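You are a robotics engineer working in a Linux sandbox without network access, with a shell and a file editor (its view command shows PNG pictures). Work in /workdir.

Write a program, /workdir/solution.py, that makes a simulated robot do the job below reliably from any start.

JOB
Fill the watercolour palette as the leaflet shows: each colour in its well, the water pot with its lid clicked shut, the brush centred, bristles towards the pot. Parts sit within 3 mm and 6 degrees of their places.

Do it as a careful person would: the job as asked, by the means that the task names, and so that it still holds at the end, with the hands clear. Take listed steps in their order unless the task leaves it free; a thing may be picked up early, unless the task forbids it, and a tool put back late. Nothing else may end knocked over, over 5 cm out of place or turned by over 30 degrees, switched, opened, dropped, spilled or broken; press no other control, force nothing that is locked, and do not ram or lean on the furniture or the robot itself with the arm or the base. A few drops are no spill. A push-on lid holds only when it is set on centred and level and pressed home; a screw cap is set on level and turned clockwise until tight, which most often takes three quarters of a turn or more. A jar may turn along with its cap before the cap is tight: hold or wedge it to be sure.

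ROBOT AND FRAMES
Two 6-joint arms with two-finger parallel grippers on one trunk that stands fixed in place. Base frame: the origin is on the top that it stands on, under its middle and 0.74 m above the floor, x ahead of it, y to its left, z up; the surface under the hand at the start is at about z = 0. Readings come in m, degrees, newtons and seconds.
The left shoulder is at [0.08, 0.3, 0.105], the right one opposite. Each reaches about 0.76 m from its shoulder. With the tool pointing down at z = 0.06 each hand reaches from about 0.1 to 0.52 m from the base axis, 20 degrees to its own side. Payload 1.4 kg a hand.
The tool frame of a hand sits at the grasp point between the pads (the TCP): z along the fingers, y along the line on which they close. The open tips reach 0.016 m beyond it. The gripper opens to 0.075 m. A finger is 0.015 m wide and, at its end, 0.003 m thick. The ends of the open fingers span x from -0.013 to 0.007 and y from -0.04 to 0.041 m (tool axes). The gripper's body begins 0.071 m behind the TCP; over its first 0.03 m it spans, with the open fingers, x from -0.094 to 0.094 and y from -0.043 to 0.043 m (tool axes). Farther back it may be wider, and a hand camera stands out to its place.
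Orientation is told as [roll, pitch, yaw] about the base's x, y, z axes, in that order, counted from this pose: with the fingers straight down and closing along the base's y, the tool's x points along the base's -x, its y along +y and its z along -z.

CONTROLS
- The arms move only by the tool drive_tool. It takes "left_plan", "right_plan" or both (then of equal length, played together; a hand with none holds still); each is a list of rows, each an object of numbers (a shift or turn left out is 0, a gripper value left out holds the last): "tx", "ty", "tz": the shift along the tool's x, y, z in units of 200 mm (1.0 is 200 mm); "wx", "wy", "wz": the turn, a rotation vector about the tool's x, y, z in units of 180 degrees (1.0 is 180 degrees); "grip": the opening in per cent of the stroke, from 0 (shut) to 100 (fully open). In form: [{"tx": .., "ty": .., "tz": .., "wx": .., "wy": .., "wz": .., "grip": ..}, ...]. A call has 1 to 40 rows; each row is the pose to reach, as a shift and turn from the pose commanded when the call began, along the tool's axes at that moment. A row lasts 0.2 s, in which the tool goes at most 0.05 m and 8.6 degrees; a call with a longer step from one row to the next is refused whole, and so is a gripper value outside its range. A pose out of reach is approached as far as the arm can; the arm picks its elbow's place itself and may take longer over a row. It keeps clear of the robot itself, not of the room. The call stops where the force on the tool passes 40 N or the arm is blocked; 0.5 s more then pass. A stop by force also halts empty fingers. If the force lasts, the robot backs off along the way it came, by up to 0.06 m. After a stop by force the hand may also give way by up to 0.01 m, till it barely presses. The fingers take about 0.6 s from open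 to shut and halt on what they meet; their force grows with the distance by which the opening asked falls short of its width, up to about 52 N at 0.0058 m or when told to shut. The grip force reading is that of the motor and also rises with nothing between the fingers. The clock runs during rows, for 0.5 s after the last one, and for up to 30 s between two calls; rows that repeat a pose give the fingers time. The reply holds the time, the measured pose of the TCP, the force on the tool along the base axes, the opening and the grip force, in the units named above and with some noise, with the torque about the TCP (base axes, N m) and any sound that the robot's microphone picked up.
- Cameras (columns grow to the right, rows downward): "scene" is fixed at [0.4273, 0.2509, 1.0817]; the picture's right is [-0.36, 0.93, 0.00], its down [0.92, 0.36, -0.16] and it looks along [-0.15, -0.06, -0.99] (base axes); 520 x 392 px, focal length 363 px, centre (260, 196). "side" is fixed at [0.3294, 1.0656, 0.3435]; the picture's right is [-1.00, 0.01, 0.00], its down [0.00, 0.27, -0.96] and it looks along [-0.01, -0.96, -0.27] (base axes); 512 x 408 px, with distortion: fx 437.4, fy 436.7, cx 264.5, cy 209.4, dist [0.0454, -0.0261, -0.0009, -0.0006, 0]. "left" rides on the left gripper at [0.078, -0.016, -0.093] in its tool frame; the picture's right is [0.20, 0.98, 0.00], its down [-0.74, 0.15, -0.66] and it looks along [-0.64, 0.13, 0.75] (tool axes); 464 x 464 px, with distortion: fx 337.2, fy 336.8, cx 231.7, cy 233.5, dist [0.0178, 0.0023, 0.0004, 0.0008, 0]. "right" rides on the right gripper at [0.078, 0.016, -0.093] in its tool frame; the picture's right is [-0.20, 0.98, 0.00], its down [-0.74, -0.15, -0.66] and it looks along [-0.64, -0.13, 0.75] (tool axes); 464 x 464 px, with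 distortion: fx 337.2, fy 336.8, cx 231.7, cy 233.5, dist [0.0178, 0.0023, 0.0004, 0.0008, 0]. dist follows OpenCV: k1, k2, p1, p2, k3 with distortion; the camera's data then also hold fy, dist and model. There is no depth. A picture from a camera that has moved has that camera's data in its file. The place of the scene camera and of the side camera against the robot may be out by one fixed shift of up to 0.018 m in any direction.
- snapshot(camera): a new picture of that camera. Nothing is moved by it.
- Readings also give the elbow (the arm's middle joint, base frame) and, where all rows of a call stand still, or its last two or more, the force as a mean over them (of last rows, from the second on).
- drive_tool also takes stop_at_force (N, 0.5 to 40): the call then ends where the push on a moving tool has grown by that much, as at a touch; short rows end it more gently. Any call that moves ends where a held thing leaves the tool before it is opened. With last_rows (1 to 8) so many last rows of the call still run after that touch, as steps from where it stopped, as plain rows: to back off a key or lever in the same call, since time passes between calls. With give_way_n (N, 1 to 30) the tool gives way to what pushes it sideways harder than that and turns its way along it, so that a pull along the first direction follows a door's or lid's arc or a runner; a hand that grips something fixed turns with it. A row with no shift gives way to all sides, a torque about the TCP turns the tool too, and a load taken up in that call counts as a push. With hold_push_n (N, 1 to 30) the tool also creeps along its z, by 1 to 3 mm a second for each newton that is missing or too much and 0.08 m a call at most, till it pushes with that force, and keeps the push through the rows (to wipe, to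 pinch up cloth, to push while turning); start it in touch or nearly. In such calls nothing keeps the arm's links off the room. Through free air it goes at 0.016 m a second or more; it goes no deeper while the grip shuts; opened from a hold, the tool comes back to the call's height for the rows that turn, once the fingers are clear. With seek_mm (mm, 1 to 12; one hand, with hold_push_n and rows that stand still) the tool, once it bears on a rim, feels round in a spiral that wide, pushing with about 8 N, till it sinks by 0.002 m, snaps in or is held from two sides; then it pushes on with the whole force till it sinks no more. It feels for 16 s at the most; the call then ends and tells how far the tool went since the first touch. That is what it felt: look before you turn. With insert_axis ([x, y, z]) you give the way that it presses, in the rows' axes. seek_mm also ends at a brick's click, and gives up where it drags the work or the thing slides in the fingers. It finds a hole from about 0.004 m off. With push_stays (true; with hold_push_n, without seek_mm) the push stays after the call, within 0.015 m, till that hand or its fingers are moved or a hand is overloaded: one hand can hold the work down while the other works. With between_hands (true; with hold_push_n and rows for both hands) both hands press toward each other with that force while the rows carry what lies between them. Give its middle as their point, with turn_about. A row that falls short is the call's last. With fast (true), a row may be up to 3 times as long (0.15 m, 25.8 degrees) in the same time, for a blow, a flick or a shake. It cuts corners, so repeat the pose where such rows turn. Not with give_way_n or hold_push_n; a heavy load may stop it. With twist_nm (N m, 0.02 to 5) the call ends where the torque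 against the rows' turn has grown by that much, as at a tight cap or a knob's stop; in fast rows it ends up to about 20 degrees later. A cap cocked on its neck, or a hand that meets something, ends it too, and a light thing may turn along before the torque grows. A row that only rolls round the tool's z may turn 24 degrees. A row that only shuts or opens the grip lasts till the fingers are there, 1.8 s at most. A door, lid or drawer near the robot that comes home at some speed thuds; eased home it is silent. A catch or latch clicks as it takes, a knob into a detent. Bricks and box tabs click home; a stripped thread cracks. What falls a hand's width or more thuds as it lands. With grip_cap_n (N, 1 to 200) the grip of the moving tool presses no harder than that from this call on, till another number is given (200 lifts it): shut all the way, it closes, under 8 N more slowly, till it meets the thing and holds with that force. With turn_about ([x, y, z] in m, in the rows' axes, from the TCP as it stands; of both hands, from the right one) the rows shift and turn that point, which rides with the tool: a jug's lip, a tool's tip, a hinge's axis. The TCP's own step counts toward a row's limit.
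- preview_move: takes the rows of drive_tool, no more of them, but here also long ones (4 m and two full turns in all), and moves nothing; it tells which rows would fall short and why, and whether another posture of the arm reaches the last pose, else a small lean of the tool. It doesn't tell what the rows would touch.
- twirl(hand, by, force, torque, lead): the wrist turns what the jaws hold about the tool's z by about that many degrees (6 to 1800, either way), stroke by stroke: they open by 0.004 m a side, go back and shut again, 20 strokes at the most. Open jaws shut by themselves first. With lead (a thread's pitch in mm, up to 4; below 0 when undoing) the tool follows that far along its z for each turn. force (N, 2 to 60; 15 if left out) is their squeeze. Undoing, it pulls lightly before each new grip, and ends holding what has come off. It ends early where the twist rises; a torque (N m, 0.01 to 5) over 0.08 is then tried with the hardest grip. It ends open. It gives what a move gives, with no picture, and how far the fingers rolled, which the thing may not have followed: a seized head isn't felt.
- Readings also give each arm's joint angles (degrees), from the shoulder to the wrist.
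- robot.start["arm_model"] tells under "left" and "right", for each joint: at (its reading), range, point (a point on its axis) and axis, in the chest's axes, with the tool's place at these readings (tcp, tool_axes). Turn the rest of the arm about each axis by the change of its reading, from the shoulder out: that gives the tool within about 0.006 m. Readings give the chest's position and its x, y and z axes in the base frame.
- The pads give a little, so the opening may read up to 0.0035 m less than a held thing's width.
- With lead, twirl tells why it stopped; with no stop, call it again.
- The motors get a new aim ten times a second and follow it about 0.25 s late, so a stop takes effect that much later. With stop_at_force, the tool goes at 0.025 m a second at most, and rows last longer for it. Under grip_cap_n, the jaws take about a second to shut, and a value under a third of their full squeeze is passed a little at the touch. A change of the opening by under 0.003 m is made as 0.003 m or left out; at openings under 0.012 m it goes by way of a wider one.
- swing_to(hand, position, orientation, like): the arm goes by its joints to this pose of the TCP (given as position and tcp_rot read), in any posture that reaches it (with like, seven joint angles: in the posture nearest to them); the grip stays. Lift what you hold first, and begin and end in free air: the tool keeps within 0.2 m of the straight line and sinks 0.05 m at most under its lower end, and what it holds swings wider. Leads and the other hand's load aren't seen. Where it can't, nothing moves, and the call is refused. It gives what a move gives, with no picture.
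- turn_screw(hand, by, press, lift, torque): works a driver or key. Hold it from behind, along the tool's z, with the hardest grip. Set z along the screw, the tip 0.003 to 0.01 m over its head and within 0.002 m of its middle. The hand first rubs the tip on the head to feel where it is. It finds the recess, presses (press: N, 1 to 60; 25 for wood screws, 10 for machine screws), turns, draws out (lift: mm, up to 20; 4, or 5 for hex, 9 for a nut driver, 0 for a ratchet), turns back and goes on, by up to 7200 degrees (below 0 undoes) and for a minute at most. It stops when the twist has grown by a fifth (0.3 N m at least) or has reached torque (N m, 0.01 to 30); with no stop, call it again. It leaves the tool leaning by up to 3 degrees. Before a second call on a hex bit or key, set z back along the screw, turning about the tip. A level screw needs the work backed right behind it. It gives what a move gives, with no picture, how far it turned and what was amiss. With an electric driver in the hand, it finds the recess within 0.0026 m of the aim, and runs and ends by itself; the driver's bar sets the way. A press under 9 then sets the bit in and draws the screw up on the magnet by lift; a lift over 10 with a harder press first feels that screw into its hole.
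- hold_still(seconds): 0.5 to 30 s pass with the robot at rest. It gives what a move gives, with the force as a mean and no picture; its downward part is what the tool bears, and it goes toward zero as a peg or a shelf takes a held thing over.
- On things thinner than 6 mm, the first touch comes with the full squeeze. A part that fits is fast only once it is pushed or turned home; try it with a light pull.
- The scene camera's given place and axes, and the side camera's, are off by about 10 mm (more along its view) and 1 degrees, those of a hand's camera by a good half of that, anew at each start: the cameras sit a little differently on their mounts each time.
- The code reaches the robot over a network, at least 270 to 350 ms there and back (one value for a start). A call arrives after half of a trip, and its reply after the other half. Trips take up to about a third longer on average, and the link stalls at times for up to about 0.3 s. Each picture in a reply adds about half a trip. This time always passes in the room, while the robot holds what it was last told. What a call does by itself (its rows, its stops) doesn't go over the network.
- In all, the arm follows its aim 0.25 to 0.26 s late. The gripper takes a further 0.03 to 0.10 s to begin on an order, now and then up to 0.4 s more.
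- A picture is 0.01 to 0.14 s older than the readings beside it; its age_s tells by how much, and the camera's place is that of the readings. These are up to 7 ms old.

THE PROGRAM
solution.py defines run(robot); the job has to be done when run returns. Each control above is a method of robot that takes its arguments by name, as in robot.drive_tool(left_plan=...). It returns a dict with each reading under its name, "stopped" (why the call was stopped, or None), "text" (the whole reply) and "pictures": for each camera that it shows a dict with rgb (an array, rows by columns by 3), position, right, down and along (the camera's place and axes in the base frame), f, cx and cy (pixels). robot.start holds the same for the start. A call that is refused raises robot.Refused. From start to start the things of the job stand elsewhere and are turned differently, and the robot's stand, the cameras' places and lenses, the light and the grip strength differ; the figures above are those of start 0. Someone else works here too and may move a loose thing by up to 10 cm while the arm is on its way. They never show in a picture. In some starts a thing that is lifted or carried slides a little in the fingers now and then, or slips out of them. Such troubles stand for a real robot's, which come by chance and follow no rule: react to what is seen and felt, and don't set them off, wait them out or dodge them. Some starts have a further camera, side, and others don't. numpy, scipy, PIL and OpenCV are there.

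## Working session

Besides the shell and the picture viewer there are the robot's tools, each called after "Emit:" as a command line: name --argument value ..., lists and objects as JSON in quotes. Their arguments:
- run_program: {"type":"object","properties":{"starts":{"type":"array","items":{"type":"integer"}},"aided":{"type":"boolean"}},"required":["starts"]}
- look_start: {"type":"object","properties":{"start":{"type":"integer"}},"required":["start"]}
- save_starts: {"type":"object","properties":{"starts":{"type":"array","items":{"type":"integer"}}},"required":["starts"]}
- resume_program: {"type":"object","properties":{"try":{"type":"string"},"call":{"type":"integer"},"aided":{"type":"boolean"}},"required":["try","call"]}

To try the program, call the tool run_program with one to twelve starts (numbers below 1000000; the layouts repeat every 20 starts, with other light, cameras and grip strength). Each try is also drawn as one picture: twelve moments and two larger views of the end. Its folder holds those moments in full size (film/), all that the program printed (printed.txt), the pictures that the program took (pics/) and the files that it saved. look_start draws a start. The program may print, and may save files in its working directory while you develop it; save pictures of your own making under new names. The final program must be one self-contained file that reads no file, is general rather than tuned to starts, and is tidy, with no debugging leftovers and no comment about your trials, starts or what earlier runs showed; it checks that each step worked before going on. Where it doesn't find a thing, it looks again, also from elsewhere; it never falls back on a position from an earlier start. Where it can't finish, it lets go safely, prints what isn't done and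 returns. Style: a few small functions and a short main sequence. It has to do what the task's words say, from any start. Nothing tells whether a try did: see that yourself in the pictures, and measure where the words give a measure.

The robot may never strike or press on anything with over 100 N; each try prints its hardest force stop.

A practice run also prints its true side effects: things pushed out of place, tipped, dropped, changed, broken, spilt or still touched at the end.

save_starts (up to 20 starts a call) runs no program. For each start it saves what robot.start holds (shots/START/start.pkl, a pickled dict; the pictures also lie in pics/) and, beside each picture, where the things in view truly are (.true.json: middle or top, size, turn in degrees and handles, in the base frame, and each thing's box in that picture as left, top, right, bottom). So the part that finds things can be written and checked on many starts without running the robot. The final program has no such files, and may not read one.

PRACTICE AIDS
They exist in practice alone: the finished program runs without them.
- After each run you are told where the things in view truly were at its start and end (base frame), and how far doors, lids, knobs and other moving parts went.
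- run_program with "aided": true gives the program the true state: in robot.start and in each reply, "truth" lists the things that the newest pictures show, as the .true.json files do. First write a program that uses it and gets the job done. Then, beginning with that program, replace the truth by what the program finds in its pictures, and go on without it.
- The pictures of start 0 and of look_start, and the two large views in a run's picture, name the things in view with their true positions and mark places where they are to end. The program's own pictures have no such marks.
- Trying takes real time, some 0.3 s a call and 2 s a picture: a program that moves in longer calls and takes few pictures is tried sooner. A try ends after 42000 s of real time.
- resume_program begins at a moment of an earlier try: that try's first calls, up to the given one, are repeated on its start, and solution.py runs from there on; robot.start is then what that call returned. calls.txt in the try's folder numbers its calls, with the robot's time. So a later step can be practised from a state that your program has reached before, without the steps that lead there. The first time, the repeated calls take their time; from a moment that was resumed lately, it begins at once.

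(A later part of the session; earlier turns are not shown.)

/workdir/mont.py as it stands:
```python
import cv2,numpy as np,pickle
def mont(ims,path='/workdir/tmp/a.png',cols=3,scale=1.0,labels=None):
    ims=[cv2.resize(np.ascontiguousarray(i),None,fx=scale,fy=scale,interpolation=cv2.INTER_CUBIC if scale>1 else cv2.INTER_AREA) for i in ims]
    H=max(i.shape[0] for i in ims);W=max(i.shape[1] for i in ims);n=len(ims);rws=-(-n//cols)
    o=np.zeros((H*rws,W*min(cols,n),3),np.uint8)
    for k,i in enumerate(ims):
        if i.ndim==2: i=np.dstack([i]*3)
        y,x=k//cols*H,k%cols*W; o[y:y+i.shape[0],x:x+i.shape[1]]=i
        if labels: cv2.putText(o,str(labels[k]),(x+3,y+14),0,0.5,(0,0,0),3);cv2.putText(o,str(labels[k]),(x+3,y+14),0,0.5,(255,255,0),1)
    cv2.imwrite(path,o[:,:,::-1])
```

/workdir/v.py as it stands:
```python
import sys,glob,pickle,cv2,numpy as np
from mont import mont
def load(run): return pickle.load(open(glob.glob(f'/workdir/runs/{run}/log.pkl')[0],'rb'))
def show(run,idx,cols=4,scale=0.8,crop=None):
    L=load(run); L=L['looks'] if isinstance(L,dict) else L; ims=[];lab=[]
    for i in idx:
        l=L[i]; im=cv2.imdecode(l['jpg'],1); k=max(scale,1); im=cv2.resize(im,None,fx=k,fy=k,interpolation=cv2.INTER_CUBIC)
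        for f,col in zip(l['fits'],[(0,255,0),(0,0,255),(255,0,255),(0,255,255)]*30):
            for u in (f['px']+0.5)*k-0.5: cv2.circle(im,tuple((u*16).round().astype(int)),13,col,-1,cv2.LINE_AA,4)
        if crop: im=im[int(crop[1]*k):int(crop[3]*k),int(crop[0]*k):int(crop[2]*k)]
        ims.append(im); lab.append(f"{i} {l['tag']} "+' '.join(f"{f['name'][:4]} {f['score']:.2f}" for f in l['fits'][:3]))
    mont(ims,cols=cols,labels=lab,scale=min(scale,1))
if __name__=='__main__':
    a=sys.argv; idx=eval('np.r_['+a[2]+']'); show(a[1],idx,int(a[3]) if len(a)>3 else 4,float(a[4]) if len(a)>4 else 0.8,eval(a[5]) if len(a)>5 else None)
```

```bash
cd /workdir && ls runs/014_start1 && cat runs/014_start1/log.txt | cut -c1-170
```

```text
calls.txt
film
film.png
log.pkl
log.txt
pics
printed.txt
solution.py
palette 0.8397778884822507
board 0.7685310417510538
leaflet 0.9252368790984172
calibration view 0.38023402190067584
calibration view 0.8662978311562398
calibration view 0.849507947391682
calibration view 0.8387923281290702
calibration view 0.824873750961418
calibration view 0.8682233697867172
calibration view 0.845460481638836
offsets [-0.  -0.5  0.3 -0.4 -0.7 -1.4] 0.0006072276014895443
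palette 0.8399543960418664
board 0.7647816179876484
leaflet 0.9265486352780116
stock {'white pan': 4.1, 'yellow pan': 4.1, 'orange pan': 6.0, 'red pan': 3.9, 'pink pan': 4.7, 'purple pan': 4.8, 'blue pan': 3.8, 'green pan': 5.1, 'brown pan': 5.0, 'b
take white pan 6.8
   #17 check_loose white pan 0.81 [ 1.9 -0.8 -0.4 -1.2 -0.6  1. ]  
   #18 check_loose white pan 0.82 [-0.3 -1.3 -0.1 -0.2 -0.4  0.4]  
   #19 check_loose white pan 0.81 [-0.   0.3 -0.2  0.1 -0.   0.1]  
   #20 check_held white pan 0.74 [-0.1 -0.3 -0.1  0.5  1.  -0.2]  
way in 10.6
   #21 check_held white pan 0.76 [-0.1 -0.  -0.1  0.1 -0.7 -0.1]  
   #21 check_palette palette 0.87 [ 0.2 -0.8 -0.5 -0.2 -0.   0.2]  
   #22 check_held white pan 0.79 [-0.2  0.1 -0.3  0.2  0.6 -0.2] in palette [-1.9  1.8 14.5]
   #22 check_palette palette 0.85 [ 1.1  0.7  0.1  0.1  0.1 -0.2]  
   #23 check_held white pan 0.80 [-0.1  0.  -0.1  0.2  0.4 -0.1] in palette [-2.2  1.  12.1]
   #23 check_palette palette 0.84 [-0.7 -0.2  0.1 -0.  -0.   0.2]  
   #24 check_held white pan 0.80 [ 0.   0.   0.   0.1 -0.1 -0.1] in palette [-2.1  2.2 13.5]
   #24 check_palette palette 0.84 [ 0.6  0.4 -0.  -0.  -0.1 -0.1]  
   #25 check_palette palette 0.83 [-0.7 -0.1  0.4 -0.  -0.1 -0. ]  
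   #25 check_loose white pan 0.78 [-0.4 -0.   1.3 -0.6 -0.9  0.1] in palette [-0.4 -0.   1.3]
home? white pan [-0.4 -0.   1.3 -0.6 -0.9  0.1]
== white pan True t 185.0 cpu 38 (array([-0.4,  1. , -0. ]), 0, 0.0)
take yellow pan 12.8
   #26 check_loose yellow pan 0.76 [ 1.5 -0.2 -0.2  0.1 -0.7  0.7]  
   #27 check_loose yellow pan 0.75 [-1.5  1.2  0.5  0.1 -0.1 -0.3]  
   #28 check_loose yellow pan 0.77 [ 0.2 -0.4 -0.3 -0.3 -0.1  0.2]  
   #29 check_loose yellow pan 0.74 [ 0.2 -0.1  0.2  0.1  0.  -0.2]  
   #30 check_held yellow pan 0.71 [ 0.4  0.6  0.3 -0.5  0.4  0.2]  
way in 7.9
   #31 check_held yellow pan 0.69 [-0.  -0.2 -0.2  0.1 -0.4  0.3]  
   #31 check_palette palette 0.81 [ 0.6 -1.5 -0.3  0.1 -0.1 -0.1]  
   #32 check_held yellow pan 0.76 [-0.   0.2  0.1  0.2  0.2  0.2] in palette [-1.  -2.9 13.5]
   #32 check_palette palette 0.69 [-1.  -0.9 -0.  -0.   0.2  0.3]  
   #33 check_held yellow pan 0.77 [-0.  -0.  -0.  -0.  -0.  -0.1] in palette [-0.2 -2.2 13.3]
   #33 check_palette palette 0.71 [ 1.3  0.7  0.2  0.   0.1 -0.2]  
   #34 check_held yellow pan 0.73 [ 0.  -0.2 -0.2  0.3  0.1  0.1] in palette [-1.6 -2.2 14.1]
   #34 check_palette palette 0.70 [-1.2 -0.5 -0.2 -0.  -0.   0.2]  
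   #35 check_palette palette 0.69 [ 0.1 -0.1 -0.2  0.1 -0.1  0. ]  
   #35 check_loose yellow pan 0.73 [-0.3  0.7  1.2 -0.1 -0.3 -0.4] in palette [ 0.3 -0.7  1.2]
home? yellow pan [-0.3  0.7  1.2 -0.1 -0.3 -0.4]
== yellow pan True t 240.6 cpu 41 (array([ 0.4,  1. , -0. ]), 0, -1.0)
take orange pan 6.3
   #36 check_loose orange pan 0.77 [ 0.1 -0.8 -0.6  1.5  2.  -0.4]  
   #37 check_loose orange pan 0.80 [ 0.6  0.1  0.3 -0.2 -0.   0.3]  
   #38 check_loose orange pan 0.75 [ 0.8  0.3 -0.5 -0.1 -0.2  0.3]  
   #39 check_held orange pan 0.78 [ 0.3 -0.6 -0.1 -0.2  0.4  0.5]  
way in 3.7
   #40 check_held orange pan 0.69 [-0.1  0.1  0.3 -0.3 -0.  -0.3]  
   #40 check_palette palette 0.75 [-2.   1.5  0.9  0.1  0.2 -0.1]  
   #41 check_held orange pan 0.80 [ 0.1 -0.3 -0.7  0.4  0.3  0.2] in palette [-2.2  2.1 14.1]
   #41 check_palette palette 0.70 [ 1.1 -0.2  0.2  0.1 -0.1 -0. ]  
   #42 check_held orange pan 0.81 [-0.   0.   0.   0.   0.1 -0. ] in palette [-1.5  0.7 14.2]
   #42 check_palette palette 0.70 [ 0.4  0.3 -0.3 -0.   0.1 -0.1]  
   #43 check_held orange pan 0.78 [ 0.  -0.  -0.1  0.   0.1  0. ] in palette [-2.   2.  15.3]
   #43 check_palette palette 0.70 [-0.6 -0.4  0.1  0.  -0.1  0.1]  
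   #44 check_palette palette 0.71 [ 0.2  0.7 -0.   0.1 -0.1 -0.1]  
   #44 check_loose orange pan 0.73 [-0.4  0.7  1.2  0.  -0.5 -0.6] in palette [ 0.4 -0.7  1.2]
home? orange pan [-0.4  0.7  1.2  0.  -0.5 -0.6]
== orange pan True t 294.0 cpu 44 (array([ 0.5,  0.3, -0. ]), 0, -1.0)
take red pan 14.2
   #45 check_loose red pan 0.78 [ 1.9 -0.8 -1.8 -0.2  0.3 -0.1]  
   #46 check_loose red pan 0.78 [-1.7  1.2  1.   0.1 -0.1 -0.2]  
   #47 check_loose red pan 0.77 [ 1.  -0.4 -0.5  0.  -0.1  0.2]  
   #48 check_loose red pan 0.78 [-0.5  0.6  0.3  0.   0.  -0. ]  
   #49 check_held red pan 0.73 [ 0.3 -0.6 -0.6 -0.5 -0.2 -0.7]  
way in 3.1
   #50 check_held red pan 0.73 [ 0.1 -0.2 -0.5  1.2 -0.3  0.6]  
   #50 check_palette palette 0.77 [ 1.9 -0.8 -0.9 -0.1 -0.2 -0. ]  
   #51 check_held red pan 0.74 [-0.   0.5  0.2  0.1 -0.1  0. ] in palette [-0.  -2.6 14.2]
   #51 check_palette palette 0.72 [-0.3 -0.4 -0.  -0.1  0.   0.2]  
   #52 check_palette palette 0.66 [-0.9 -1.  -0.1 -0.  -0.   0.1]  
   #52 check_loose red pan 0.67 [-0.1  0.4  0.4 -0.2 -0.1  0.3] in palette [ 0.1 -0.4  0.4]
home? red pan [-0.1  0.4  0.4 -0.2 -0.1  0.3]
== red pan True t 338.3 cpu 46 (array([ 0.5, -0.5, -0. ]), 0, 0.0)
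take pink pan 8.6
   #53 check_loose pink pan 0.75 [ 2.8 -5.7 -3.2 -1.7  0.3  0.4]  
   #54 check_loose pink pan 0.76 [-1.6  0.2 -0.9 -0.2  0.2 -0.3]  
   #55 check_loose pink pan 0.76 [ 0.1 -0.2 -0.1 -0.2 -0.1  0. ]  
   #56 check_loose pink pan 0.76 [0.4 0.3 0.1 0.  0.  0.1]  
   #57 check_held pink pan 0.73 [ 0.3  0.2 -0.8 -0.2  0.1 -0.1]  
way in 0.1
   #58 check_held pink pan 0.73 [ 0.   0.3  0.3  0.1 -0.   0. ]  
   #58 check_palette palette 0.77 [ 0.2  2.9  1.9  0.2  0.2 -0.4]  
   #59 check_held pink pan 0.73 [-0.  -0.  -0.  -0.   0.1  0.1] in palette [-1.9 -2.  14.1]
   #59 check_palette palette 0.76 [-0.8 -0.7 -0.1  0.  -0.   0.3]  
   #60 check_palette palette 0.77 [ 0.2 -0.4 -0.2  0.  -0.1  0. ]  
   #60 check_loose pink pan 0.76 [-0.3  0.3  1.2  0.2 -0.2  0.1] in palette [ 0.3 -0.3  1.2]
home? pink pan [-0.3  0.3  1.2  0.2 -0.2  0.1]
== pink pan True t 382.8 cpu 48 (array([ 0.6,  0.3, -0. ]), 0, 0.0)
take purple pan 6.5
   #61 check_loose purple pan 0.76 [ 0.1  0.1 -0.8  0.4  0.1 -0.1]  
   #62 check_loose purple pan 0.81 [-0.4  0.1  0.1 -0.   0.2  0.2]  
   #63 check_loose purple pan 0.80 [0.4 0.3 0.  0.3 0.  0. ]  
   #64 check_held purple pan 0.80 [-0.3  0.3 -0.2 -0.  -0.1 -0. ]  
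way in 6.3
   #65 check_held purple pan 0.68 [ 0.1 -0.2  0.6  0.5 -0.2 -0.2]  
   #65 check_palette palette 0.83 [-0.2 -1.1 -1.6 -0.2  0.1 -0.1]  
   #66 check_held purple pan 0.70 [-0.   0.1 -0.3 -0.4 -0.3  0.1] in palette [-0.9  1.2 13.3]
   #66 check_palette palette 0.67 [ 0.7  0.1  0.6 -0.  -0.1 -0.1]  
   #67 check_held purple pan 0.71 [ 0.  -0.   0.1 -0.  -0.2 -0.1] in palette [-1.3  1.1 12.9]
   #67 check_palette palette 0.68 [ 0.1  0.1 -0.   0.   0.  -0. ]  
   #68 check_held purple pan 0.71 [-0.   0.  -0.1 -0.  -0.  -0. ] in palette [-1.5  1.6 12.6]
   #68 check_palette palette 0.68 [-0.1 -0.1  0.2  0.1 -0.   0. ]  
   #69 check_palette palette 0.66 [-0.2  0.5 -0.4  0.1  0.1  0.1]  
   #69 check_loose purple pan 0.71 [ 0.1 -0.5  0.8  0.4  0.4  0.2] in palette [ 0.1 -0.5  0.8]
home? purple pan [ 0.1 -0.5  0.8  0.4  0.4  0.2]
== purple pan True t 436.9 cpu 52 (array([ 0.3, -0.3, -0. ]), 0, 0.0)
take blue pan 6.8
   #70 check_loose blue pan 0.72 [-1.2  0.7  0.4  0.3 -1.   0.4]  
   #71 check_loose blue pan 0.73 [ 0.4 -0.4 -0.4 -0.2 -0.1 -0.1]  
   #72 check_loose blue pan 0.70 [ 0.  -0.8 -0.1  0.1  0.  -0.1]  
   #73 check_held blue pan 0.70 [-0.1  0.5 -1.   0.3  0.8  0.2]  
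way in 2.9
   #74 check_held blue pan 0.70 [ 0.   0.1 -0.1  0.2  0.2  0.1]  
   #74 check_palette palette 0.72 [ 2.   0.9 -0.4 -0.1  0.  -0.1]  
   #75 check_held blue pan 0.71 [-0.2 -0.   0.3 -0.2 -0.1 -0. ] in palette [ 1.   1.9 13. ]
   #75 check_palette palette 0.66 [-0.4  0.1  0.5 -0.   0.   0.1]  
   #76 check_held blue pan 0.69 [-0.  -0.   0.1 -0.2 -0.1 -0.1] in palette [ 1.1  2.5 14.7]
   #76 check_palette palette 0.67 [ 0.4  0.  -0.2  0.  -0.1 -0.1]  
   #77 check_palette palette 0.64 [-0.4 -0.   0.2  0.   0.1  0. ]  
   #77 check_loose blue pan 0.73 [ 0.5  0.5  0.8  0.7 -0.3  0.3] in palette [-0.5 -0.5  0.8]
home? blue pan [ 0.5  0.5  0.8  0.7 -0.3  0.3]
== blue pan True t 480.6 cpu 55 (array([-0.3, -0.3, -0. ]), 0, 0.0)
take green pan 7.8
   #78 check_loose green pan 0.78 [ 0.6  0.3  0.9 -0.6  1.  -0.1]  
   #79 check_loose green pan 0.80 [ 0.  -0.9  0.2  0.3  0.2  0.2]  
   #80 check_loose green pan 0.81 [ 0.2  0.2 -0.6  0.4  0.  -0.1]  
   #81 check_held green pan 0.76 [-0.6 -0.3  0.   0.8  0.2 -0.3]  
way in 4.2
   #82 check_held green pan 0.66 [-0.1 -0.2 -0.6 -0.2 -1.2  0.2]  
   #82 check_palette palette 0.72 [-1.1  0.2  0.2  0.1  0.   0.3]  
   #83 check_held green pan 0.73 [ 0.1  0.   0.4  0.   0.6 -0. ] in palette [-1.2  0.8 13.6]
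   #83 check_palette palette 0.66 [ 0.9  0.  -0.4 -0.1  0.1 -0.1]  
   #84 check_palette palette 0.64 [ 0.1 -0.5  0.6  0.2 -0.1 -0. ]  
   #84 check_loose green pan 0.73 [ 0.5  0.3  1.  -0.8  0.3  0.1] in palette [0.5 0.3 1. ]
home? green pan [ 0.5  0.3  1.  -0.8  0.3  0.1]
== green pan True t 523.7 cpu 59 (array([ 0.5, -0.3, -0. ]), 0, 0.0)
take brown pan 13.0
   #85 check_loose brown pan 0.76 [-0.7 -0.8 -0.1 -0.9  0.1  0.4]  
   #86 check_loose brown pan 0.75 [-0.7  1.8  0.3  0.2 -0.2  0.1]  
   #87 check_loose brown pan 0.77 [-0.1  0.3  0.1  0.1 -0.2  0.1]  
   #88 check_loose brown pan 0.75 [ 0.2 -0.2 -0.1 -0.1  0.1 -0.2]  
   #89 check_held brown pan 0.73 [ 0.4  0.5 -0.7 -0.3 -0.  -0. ]  
way in 3.5
   #90 check_held brown pan 0.69 [ 0.   0.2  0.1 -0.1 -0.3  0.4]  
   #90 check_palette palette 0.66 [ 0.  -1.1 -0.1 -0.4 -0.1 -0. ]  
   #91 check_held brown pan 0.75 [-0.   0.3  0.2  0.1  0.   0.1] in palette [-2.9 -0.9 15.9]
   #91 check_palette palette 0.55 [-1.3 -0.7  0.1 -0.1 -0.   0.1]  
   #92 check_held brown pan 0.71 [ 0.   0.   0.  -0.1 -0.   0.1] in palette [-1.9 -2.  15.1]
   #92 check_palette palette 0.56 [0.2 0.2 0.1 0.  0.  0. ]  
   #93 check_palette palette 0.64 [ 0.3  0.2 -0.5  0.1 -0.   0.1]  
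   #93 check_loose brown pan 0.69 [-0.4 -0.5  0.2 -0.7  0.2 -0.2] in palette [0.4 0.5 0.2]
home? brown pan [-0.4 -0.5  0.2 -0.7  0.2 -0.2]
== brown pan True t 572.5 cpu 62 (array([ 0.5,  0.4, -0. ]), 0, -1.0)
take black pan 8.7
   #94 check_loose black pan 0.75 [-1.1  0.7  0.8  0.2  0.8  0. ]  
   #95 check_loose black pan 0.75 [ 0.9 -0.1 -0.3  0.  -0.2  0.3]  
   #96 check_loose black pan 0.74 [-0.  -0.3  0.  -0.1 -0.5  0.3]  
   #97 check_loose black pan 0.72 [ 0.6 -0.5 -0.3 -0.   0.  -0. ]  
   #98 check_held black pan 0.72 [ 0.4  0.2 -0.4 -0.1  0.4 -0. ]  
way in 0.9
   #99 check_held black pan 0.73 [-0.  -0.1 -0.1 -0.2 -0.2  0.1]  
   #99 check_palette palette 0.67 [ 1.2  2.6  1.   0.3  0.  -0.3]  
   #100 check_held black pan 0.72 [-0.   0.1  0.1  0.1  0.   0.1] in palette [ 0.2 -2.4 14.8]
   #100 check_palette palette 0.71 [-1.8 -0.7  0.2  0.   0.1  0.3]  
   #101 check_palette palette 0.63 [-0.4 -0.7 -0.3 -0.2  0.1  0.1]  
   #101 check_loose black pan 0.67 [ 0.7 -0.3  0.2 -0.4  0.1  0. ] in palette [-0.7  0.3  0.2]
home? black pan [ 0.7 -0.3  0.2 -0.4  0.1  0. ]
== black pan True t 615.4 cpu 65 (array([-0.8, -0.3, -0. ]), 0, 0.0)
take water pot 0.1
   #102 check_loose water pot 0.74 [ 0.4 -1.9 -0.1 -0.6  0.1  3.3]  
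   #103 check_loose water pot 0.71 [-0.2 -0.3  0.5  0.6 -0.3  1. ]  
   #104 check_loose water pot 0.68 [-0.1  0.1 -0.2 -0.   0.1  0.5]  
   #105 check_held water pot 0.62 [-0.3 -0.1  0.3  0.4 -0.4 -0.3]  
way in 0.1
   #106 check_held water pot 0.69 [-0.1 -0.1 -0.2 -0.1  0.1 -0.4]  
   #106 check_palette palette 0.69 [ 0.6  1.   1.   0.2 -0.5 -0.2]  
   #107 check_held water pot 0.71 [ 0.  -0.1 -0.  -0.2 -0.  -0.3] in palette [ 0.4 -0.7 16.9]
   #107 check_palette palette 0.70 [ 0.5  0.2 -0.3  0.   0.1 -0.1]  
   #108 check_palette palette 0.62 [ 0.2 -0.1  0.5 -0.1  0.  -0.1]  
   #108 check_loose water pot 0.74 [-0.5 -0.2 -1.5 -0.2  0.3 -0.4] in palette [-0.5  0.  -1.5]
home? water pot [-0.5 -0.2 -1.5 -0.2  0.3 -0.4]
== water pot True t 656.2 cpu 72 (array([ 0.4, -0.9, -0. ]), 0, 31.0)
take lid 0.5
   #109 check_loose lid 0.62 [ 1.1  0.8 -0.7 -1.4 -0.3 -2.5]  
   #110 check_loose lid 0.60 [ 0.4  1.   0.5 -0.2 -0.1 -2.6]  
   #111 check_loose lid 0.57 [-0.6 -0.9  0.6  0.1  0.5 -3.6]  
   #112 check_loose lid 0.57 [ 0.2  0.7  0.  -0.  -0.2 -6.6]  
   #113 check_held lid 0.63 [ 0.2  0.7 -0.   0.1  0.2  0. ]  
way in 0.1
   #114 check_held lid 0.68 [ 0.2  0.2 -0.3  0.4  0.1  0. ]  
   #114 check_palette palette 0.57 [-0.5 -0.3  1.9 -0.1 -0.3  0.3]  
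   #115 check_held lid 0.69 [-0.4 -0.1  0.5 -0.3  0.4 -0. ] in palette [ 3.9 -0.4 19.1]
   #115 check_palette palette 0.60 [ 0.7  0.2 -1.1  0.1  0.1 -0.2]  
   #116 check_held lid 0.71 [ 0.3  0.1 -0.3  0.2 -0.2  0. ] in palette [ 4.   0.1 17.2]
   #116 check_palette palette 0.61 [ 0.2 -0.1  0.1  0.  -0.1  0. ]  
   #117 check_palette palette 0.69 [-1.3  0.3 -1.1  0.   0.4  0.1]  
   #117 check_loose lid 0.49 [ -1.7   3.8   4.7 -11.3  -5.6   1.6] in palette [-4.1 -0.7  4.7]
home? lid [ -1.7   3.8   4.7 -11.3  -5.6   1.6]
take lid 0.1
   #118 check_loose lid 0.47 [-0.7  0.7  0.8 -1.6 -0.5 -1.3] in palette [-5.1 -1.3  5.2]
   #119 check_loose lid 0.50 [ 2.9  0.8 -1.  -6.6  8.7  4.6] in palette [-4.9  1.7  4.4]
   #120 check_loose lid 0.66 [ 0.3  0.7  0.5 -0.6 -0.   0.3] in palette [-5.7  2.2  4.6]
   #121 check_held lid 0.65 [-0.2  0.4  0.3  0.7  0.2  0. ] in palette [-6.1  1.2  9.2]
way in 0.1
lid: the arm was stopped: it did not get where it was sent
palette 0.5375597154377186
board 0.8576795217754196
leaflet 0.9253285586106804
stock {}
way in 0.1
   #122 check_held lid 0.63 [ 0.1  0.3 -0.2 -0.3 -0.2  0. ]  
   #122 check_palette palette 0.59 [ 1.2  0.6  2.5  0.1 -0.4  0.2]  
   #123 check_held lid 0.71 [ 0.3  0.1 -0.4 -0.  -0.3  0. ] in palette [ 2.6 -0.2 17.2]
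   #123 check_palette palette 0.61 [ 0.5 -0.3 -0.2 -0.   0.   0. ]  
   #124 check_held lid 0.69 [-0.2 -0.   0.2 -0.4 -0.1 -0. ] in palette [ 3.  -0.9 18.1]
   #124 check_palette palette 0.59 [-0.9 -0.6  0.5 -0.  -0.1  0.2]  
   #125 check_palette palette 0.70 [ 0.   0.6 -1.1  0.1  0.3 -0.2]  
   #125 check_loose lid 0.44 [-1.7  4.1  3.6 -9.9 -6.8 -1. ] in palette [-4.4 -0.6  3.6]
lid: the lid is not where it was
palette 0.535487588912852
board 0.865911217888012
leaflet 0.9259090626009219
lid: it found no way there; nothing moved
lid: the arm was stopped: it did not get where it was sent
palette 0.5360537815519452
board 0.8622991783619375
leaflet 0.9139788148896661
lid: it found no way there; nothing moved
lid: the arm was stopped: it did not get where it was sent
== lid False t 1019.0 cpu 106 (array([-5.9, -0.2,  6. ]), 21, -24.0)
take brush 0.8
   #141 check_loose brush 0.71 [-0.6  0.3 -1.8 -0.1  0.   0.9]  
   #142 check_loose brush 0.67 [ 0.  -0.7 -0.2  0.   0.8  0. ]  
   #143 check_loose brush 0.63 [-0.  -0.1 -0.1 -0.2  0.3 -0.1]  
   #144 check_held brush 0.87 [ 5.3 -0.8 -0.3  0.  -0.7  0.5]  
way in 0.5
   #145 check_held brush 0.78 [ 0.   0.   0.1 -0.   0.  -0.1]  
   #145 check_palette palette 0.55 [ 1.8  0.2 -1.1 -0.1  0.2  0.1]  
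   #146 check_held brush 0.72 [ 0.1 -0.  -0.3 -0.  -0.8  0. ] in palette [-0.2 -0.7 15.9]
   #146 check_palette palette 0.57 [-0.6 -0.3  0.6 -0.2  0.   0.2]  
   #147 check_held brush 0.73 [ 0.1 -0.  -0.2 -0.  -0.4  0.1] in palette [-1.3 -0.  18.4]
   #147 check_palette palette 0.56 [-0.3  0.1 -0.   0.   0.   0. ]  
   #148 check_held brush 0.71 [ 0.  -0.  -0.2 -0.  -0.2  0. ] in palette [-0.5  0.6 17.5]
   #148 check_palette palette 0.57 [ 0.4 -0.1  0.  -0.1 -0.  -0. ]  
   #150 check_palette palette 0.63 [ 0.4 -0.1  0.6  0.2 -0.3 -0.3]  
   #150 check_loose brush 0.80 [-0.8  0.9 -0.4 -0.  -1.5 -0.7] in palette [-0.8  0.9 -0.4]
home? brush [-0.8  0.9 -0.4 -0.  -1.5 -0.7]
== brush True t 1067.9 cpu 108 (array([-0.7,  0.1,  0.5]), 9, 0.0)
Not done: lid
```

View /workdir/runs/014_start1/film.png

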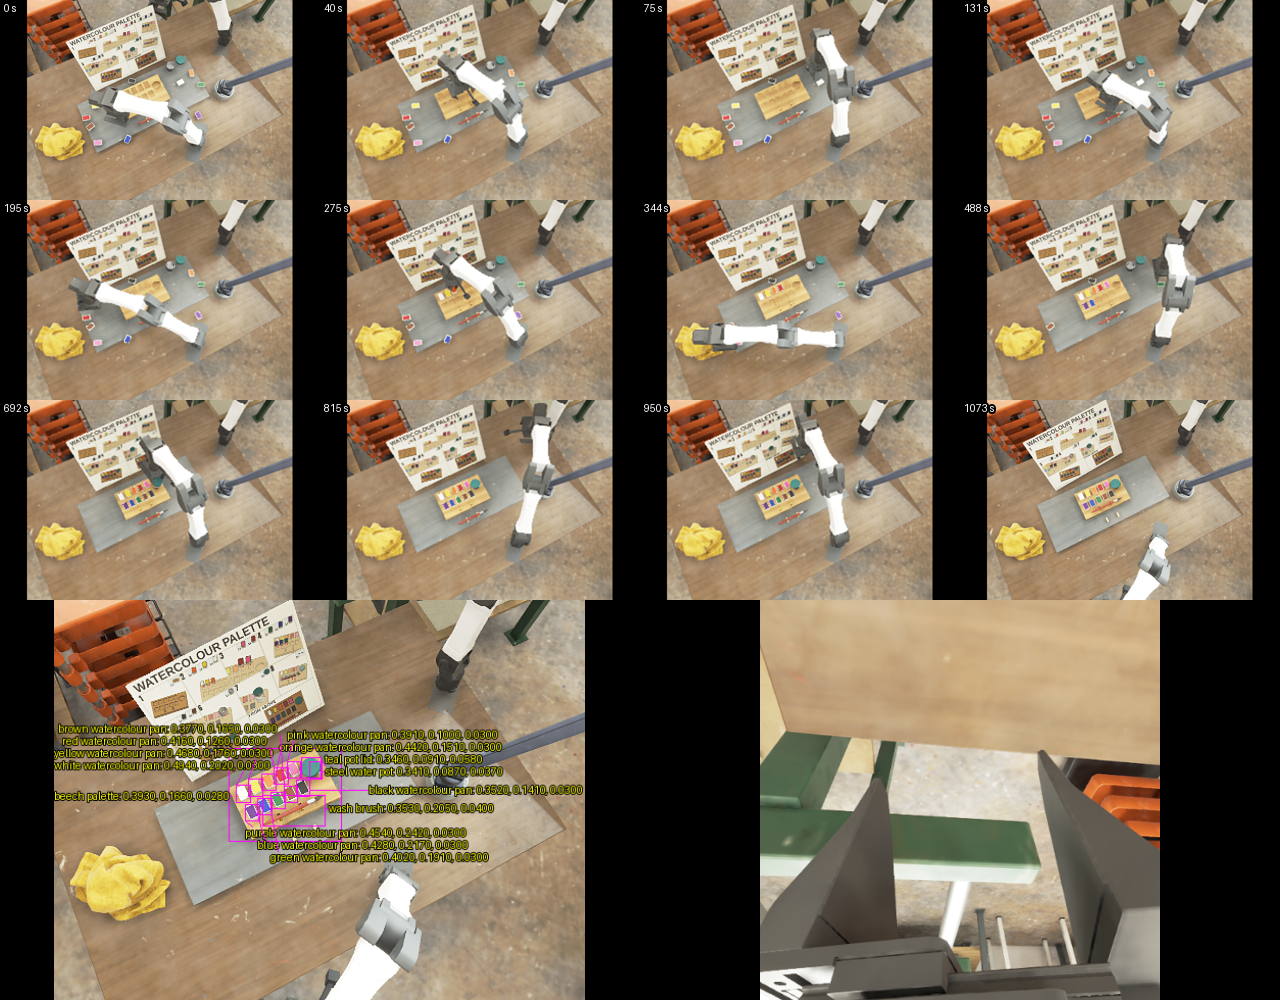

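```bash
cd /workdir && python3 v.py 014_start1 108,113,115,116,117,118,121,124,125 3 0.9 && grep -n "" runs/014_start1/calls.txt | sed -n '345,425p' | cut -c1-200
```

```text
345:345 854.0 s drive_tool
346:346 854.3 s snapshot
347:347 857.5 s drive_tool
348:348 857.8 s snapshot
349:349 860.8 s drive_tool
350:350 861.2 s snapshot
351:351 870.9 s drive_tool
352:352 873.0 s drive_tool
353:353 874.1 s swing_to
354:354 875.1 s drive_tool
355:355 876.1 s swing_to
356:356 877.2 s drive_tool
357:357 878.2 s swing_to
358:358 887.4 s drive_tool
359:359 889.2 s drive_tool
360:360 889.6 s snapshot
361:361 898.9 s drive_tool
362:362 899.9 s drive_tool
363:363 901.0 s swing_to
364:364 903.9 s drive_tool
365:365 904.9 s swing_to
366:366 906.0 s drive_tool
367:367 907.0 s swing_to
368:368 908.1 s drive_tool
369:369 909.2 s swing_to
370:370 918.5 s drive_tool
371:371 920.2 s drive_tool
372:372 920.6 s snapshot
373:373 924.1 s drive_tool
374:374 924.5 s snapshot
375:375 931.4 s drive_tool
376:376 931.7 s snapshot
377:377 938.2 s drive_tool
378:378 938.6 s snapshot
379:379 942.0 s drive_tool
380:380 942.3 s snapshot
381:381 945.0 s drive_tool
382:382 945.4 s snapshot
383:383 950.1 s drive_tool
384:384 950.4 s snapshot
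385:385 958.7 s drive_tool
386:386 959.0 s snapshot
387:387 962.0 s drive_tool
388:388 962.3 s snapshot
389:389 972.0 s drive_tool
390:390 973.9 s drive_tool
391:391 974.9 s swing_to
392:392 977.0 s drive_tool
393:393 978.0 s swing_to
394:394 979.1 s drive_tool
395:395 980.1 s swing_to
396:396 981.4 s drive_tool
397:397 982.4 s drive_tool
398:398 983.4 s swing_to
399:399 984.6 s drive_tool
400:400 985.7 s drive_tool
401:401 986.8 s swing_to
402:402 987.9 s drive_tool
403:403 988.9 s swing_to
404:404 990.1 s drive_tool
405:405 991.1 s swing_to
406:406 992.4 s drive_tool
407:407 993.3 s drive_tool
408:408 994.4 s swing_to
409:409 995.6 s drive_tool
410:410 996.7 s swing_to
411:411 997.9 s drive_tool
412:412 998.9 s swing_to
413:413 1000.0 s drive_tool
414:414 1001.0 s swing_to
415:415 1002.1 s drive_tool
416:416 1003.1 s swing_to
417:417 1004.3 s drive_tool
418:418 1005.4 s drive_tool
419:419 1006.4 s swing_to
420:420 1007.7 s drive_tool
421:421 1008.7 s drive_tool
422:422 1009.7 s swing_to
423:423 1010.9 s drive_tool
424:424 1012.2 s drive_tool
425:425 1014.8 s drive_tool
```

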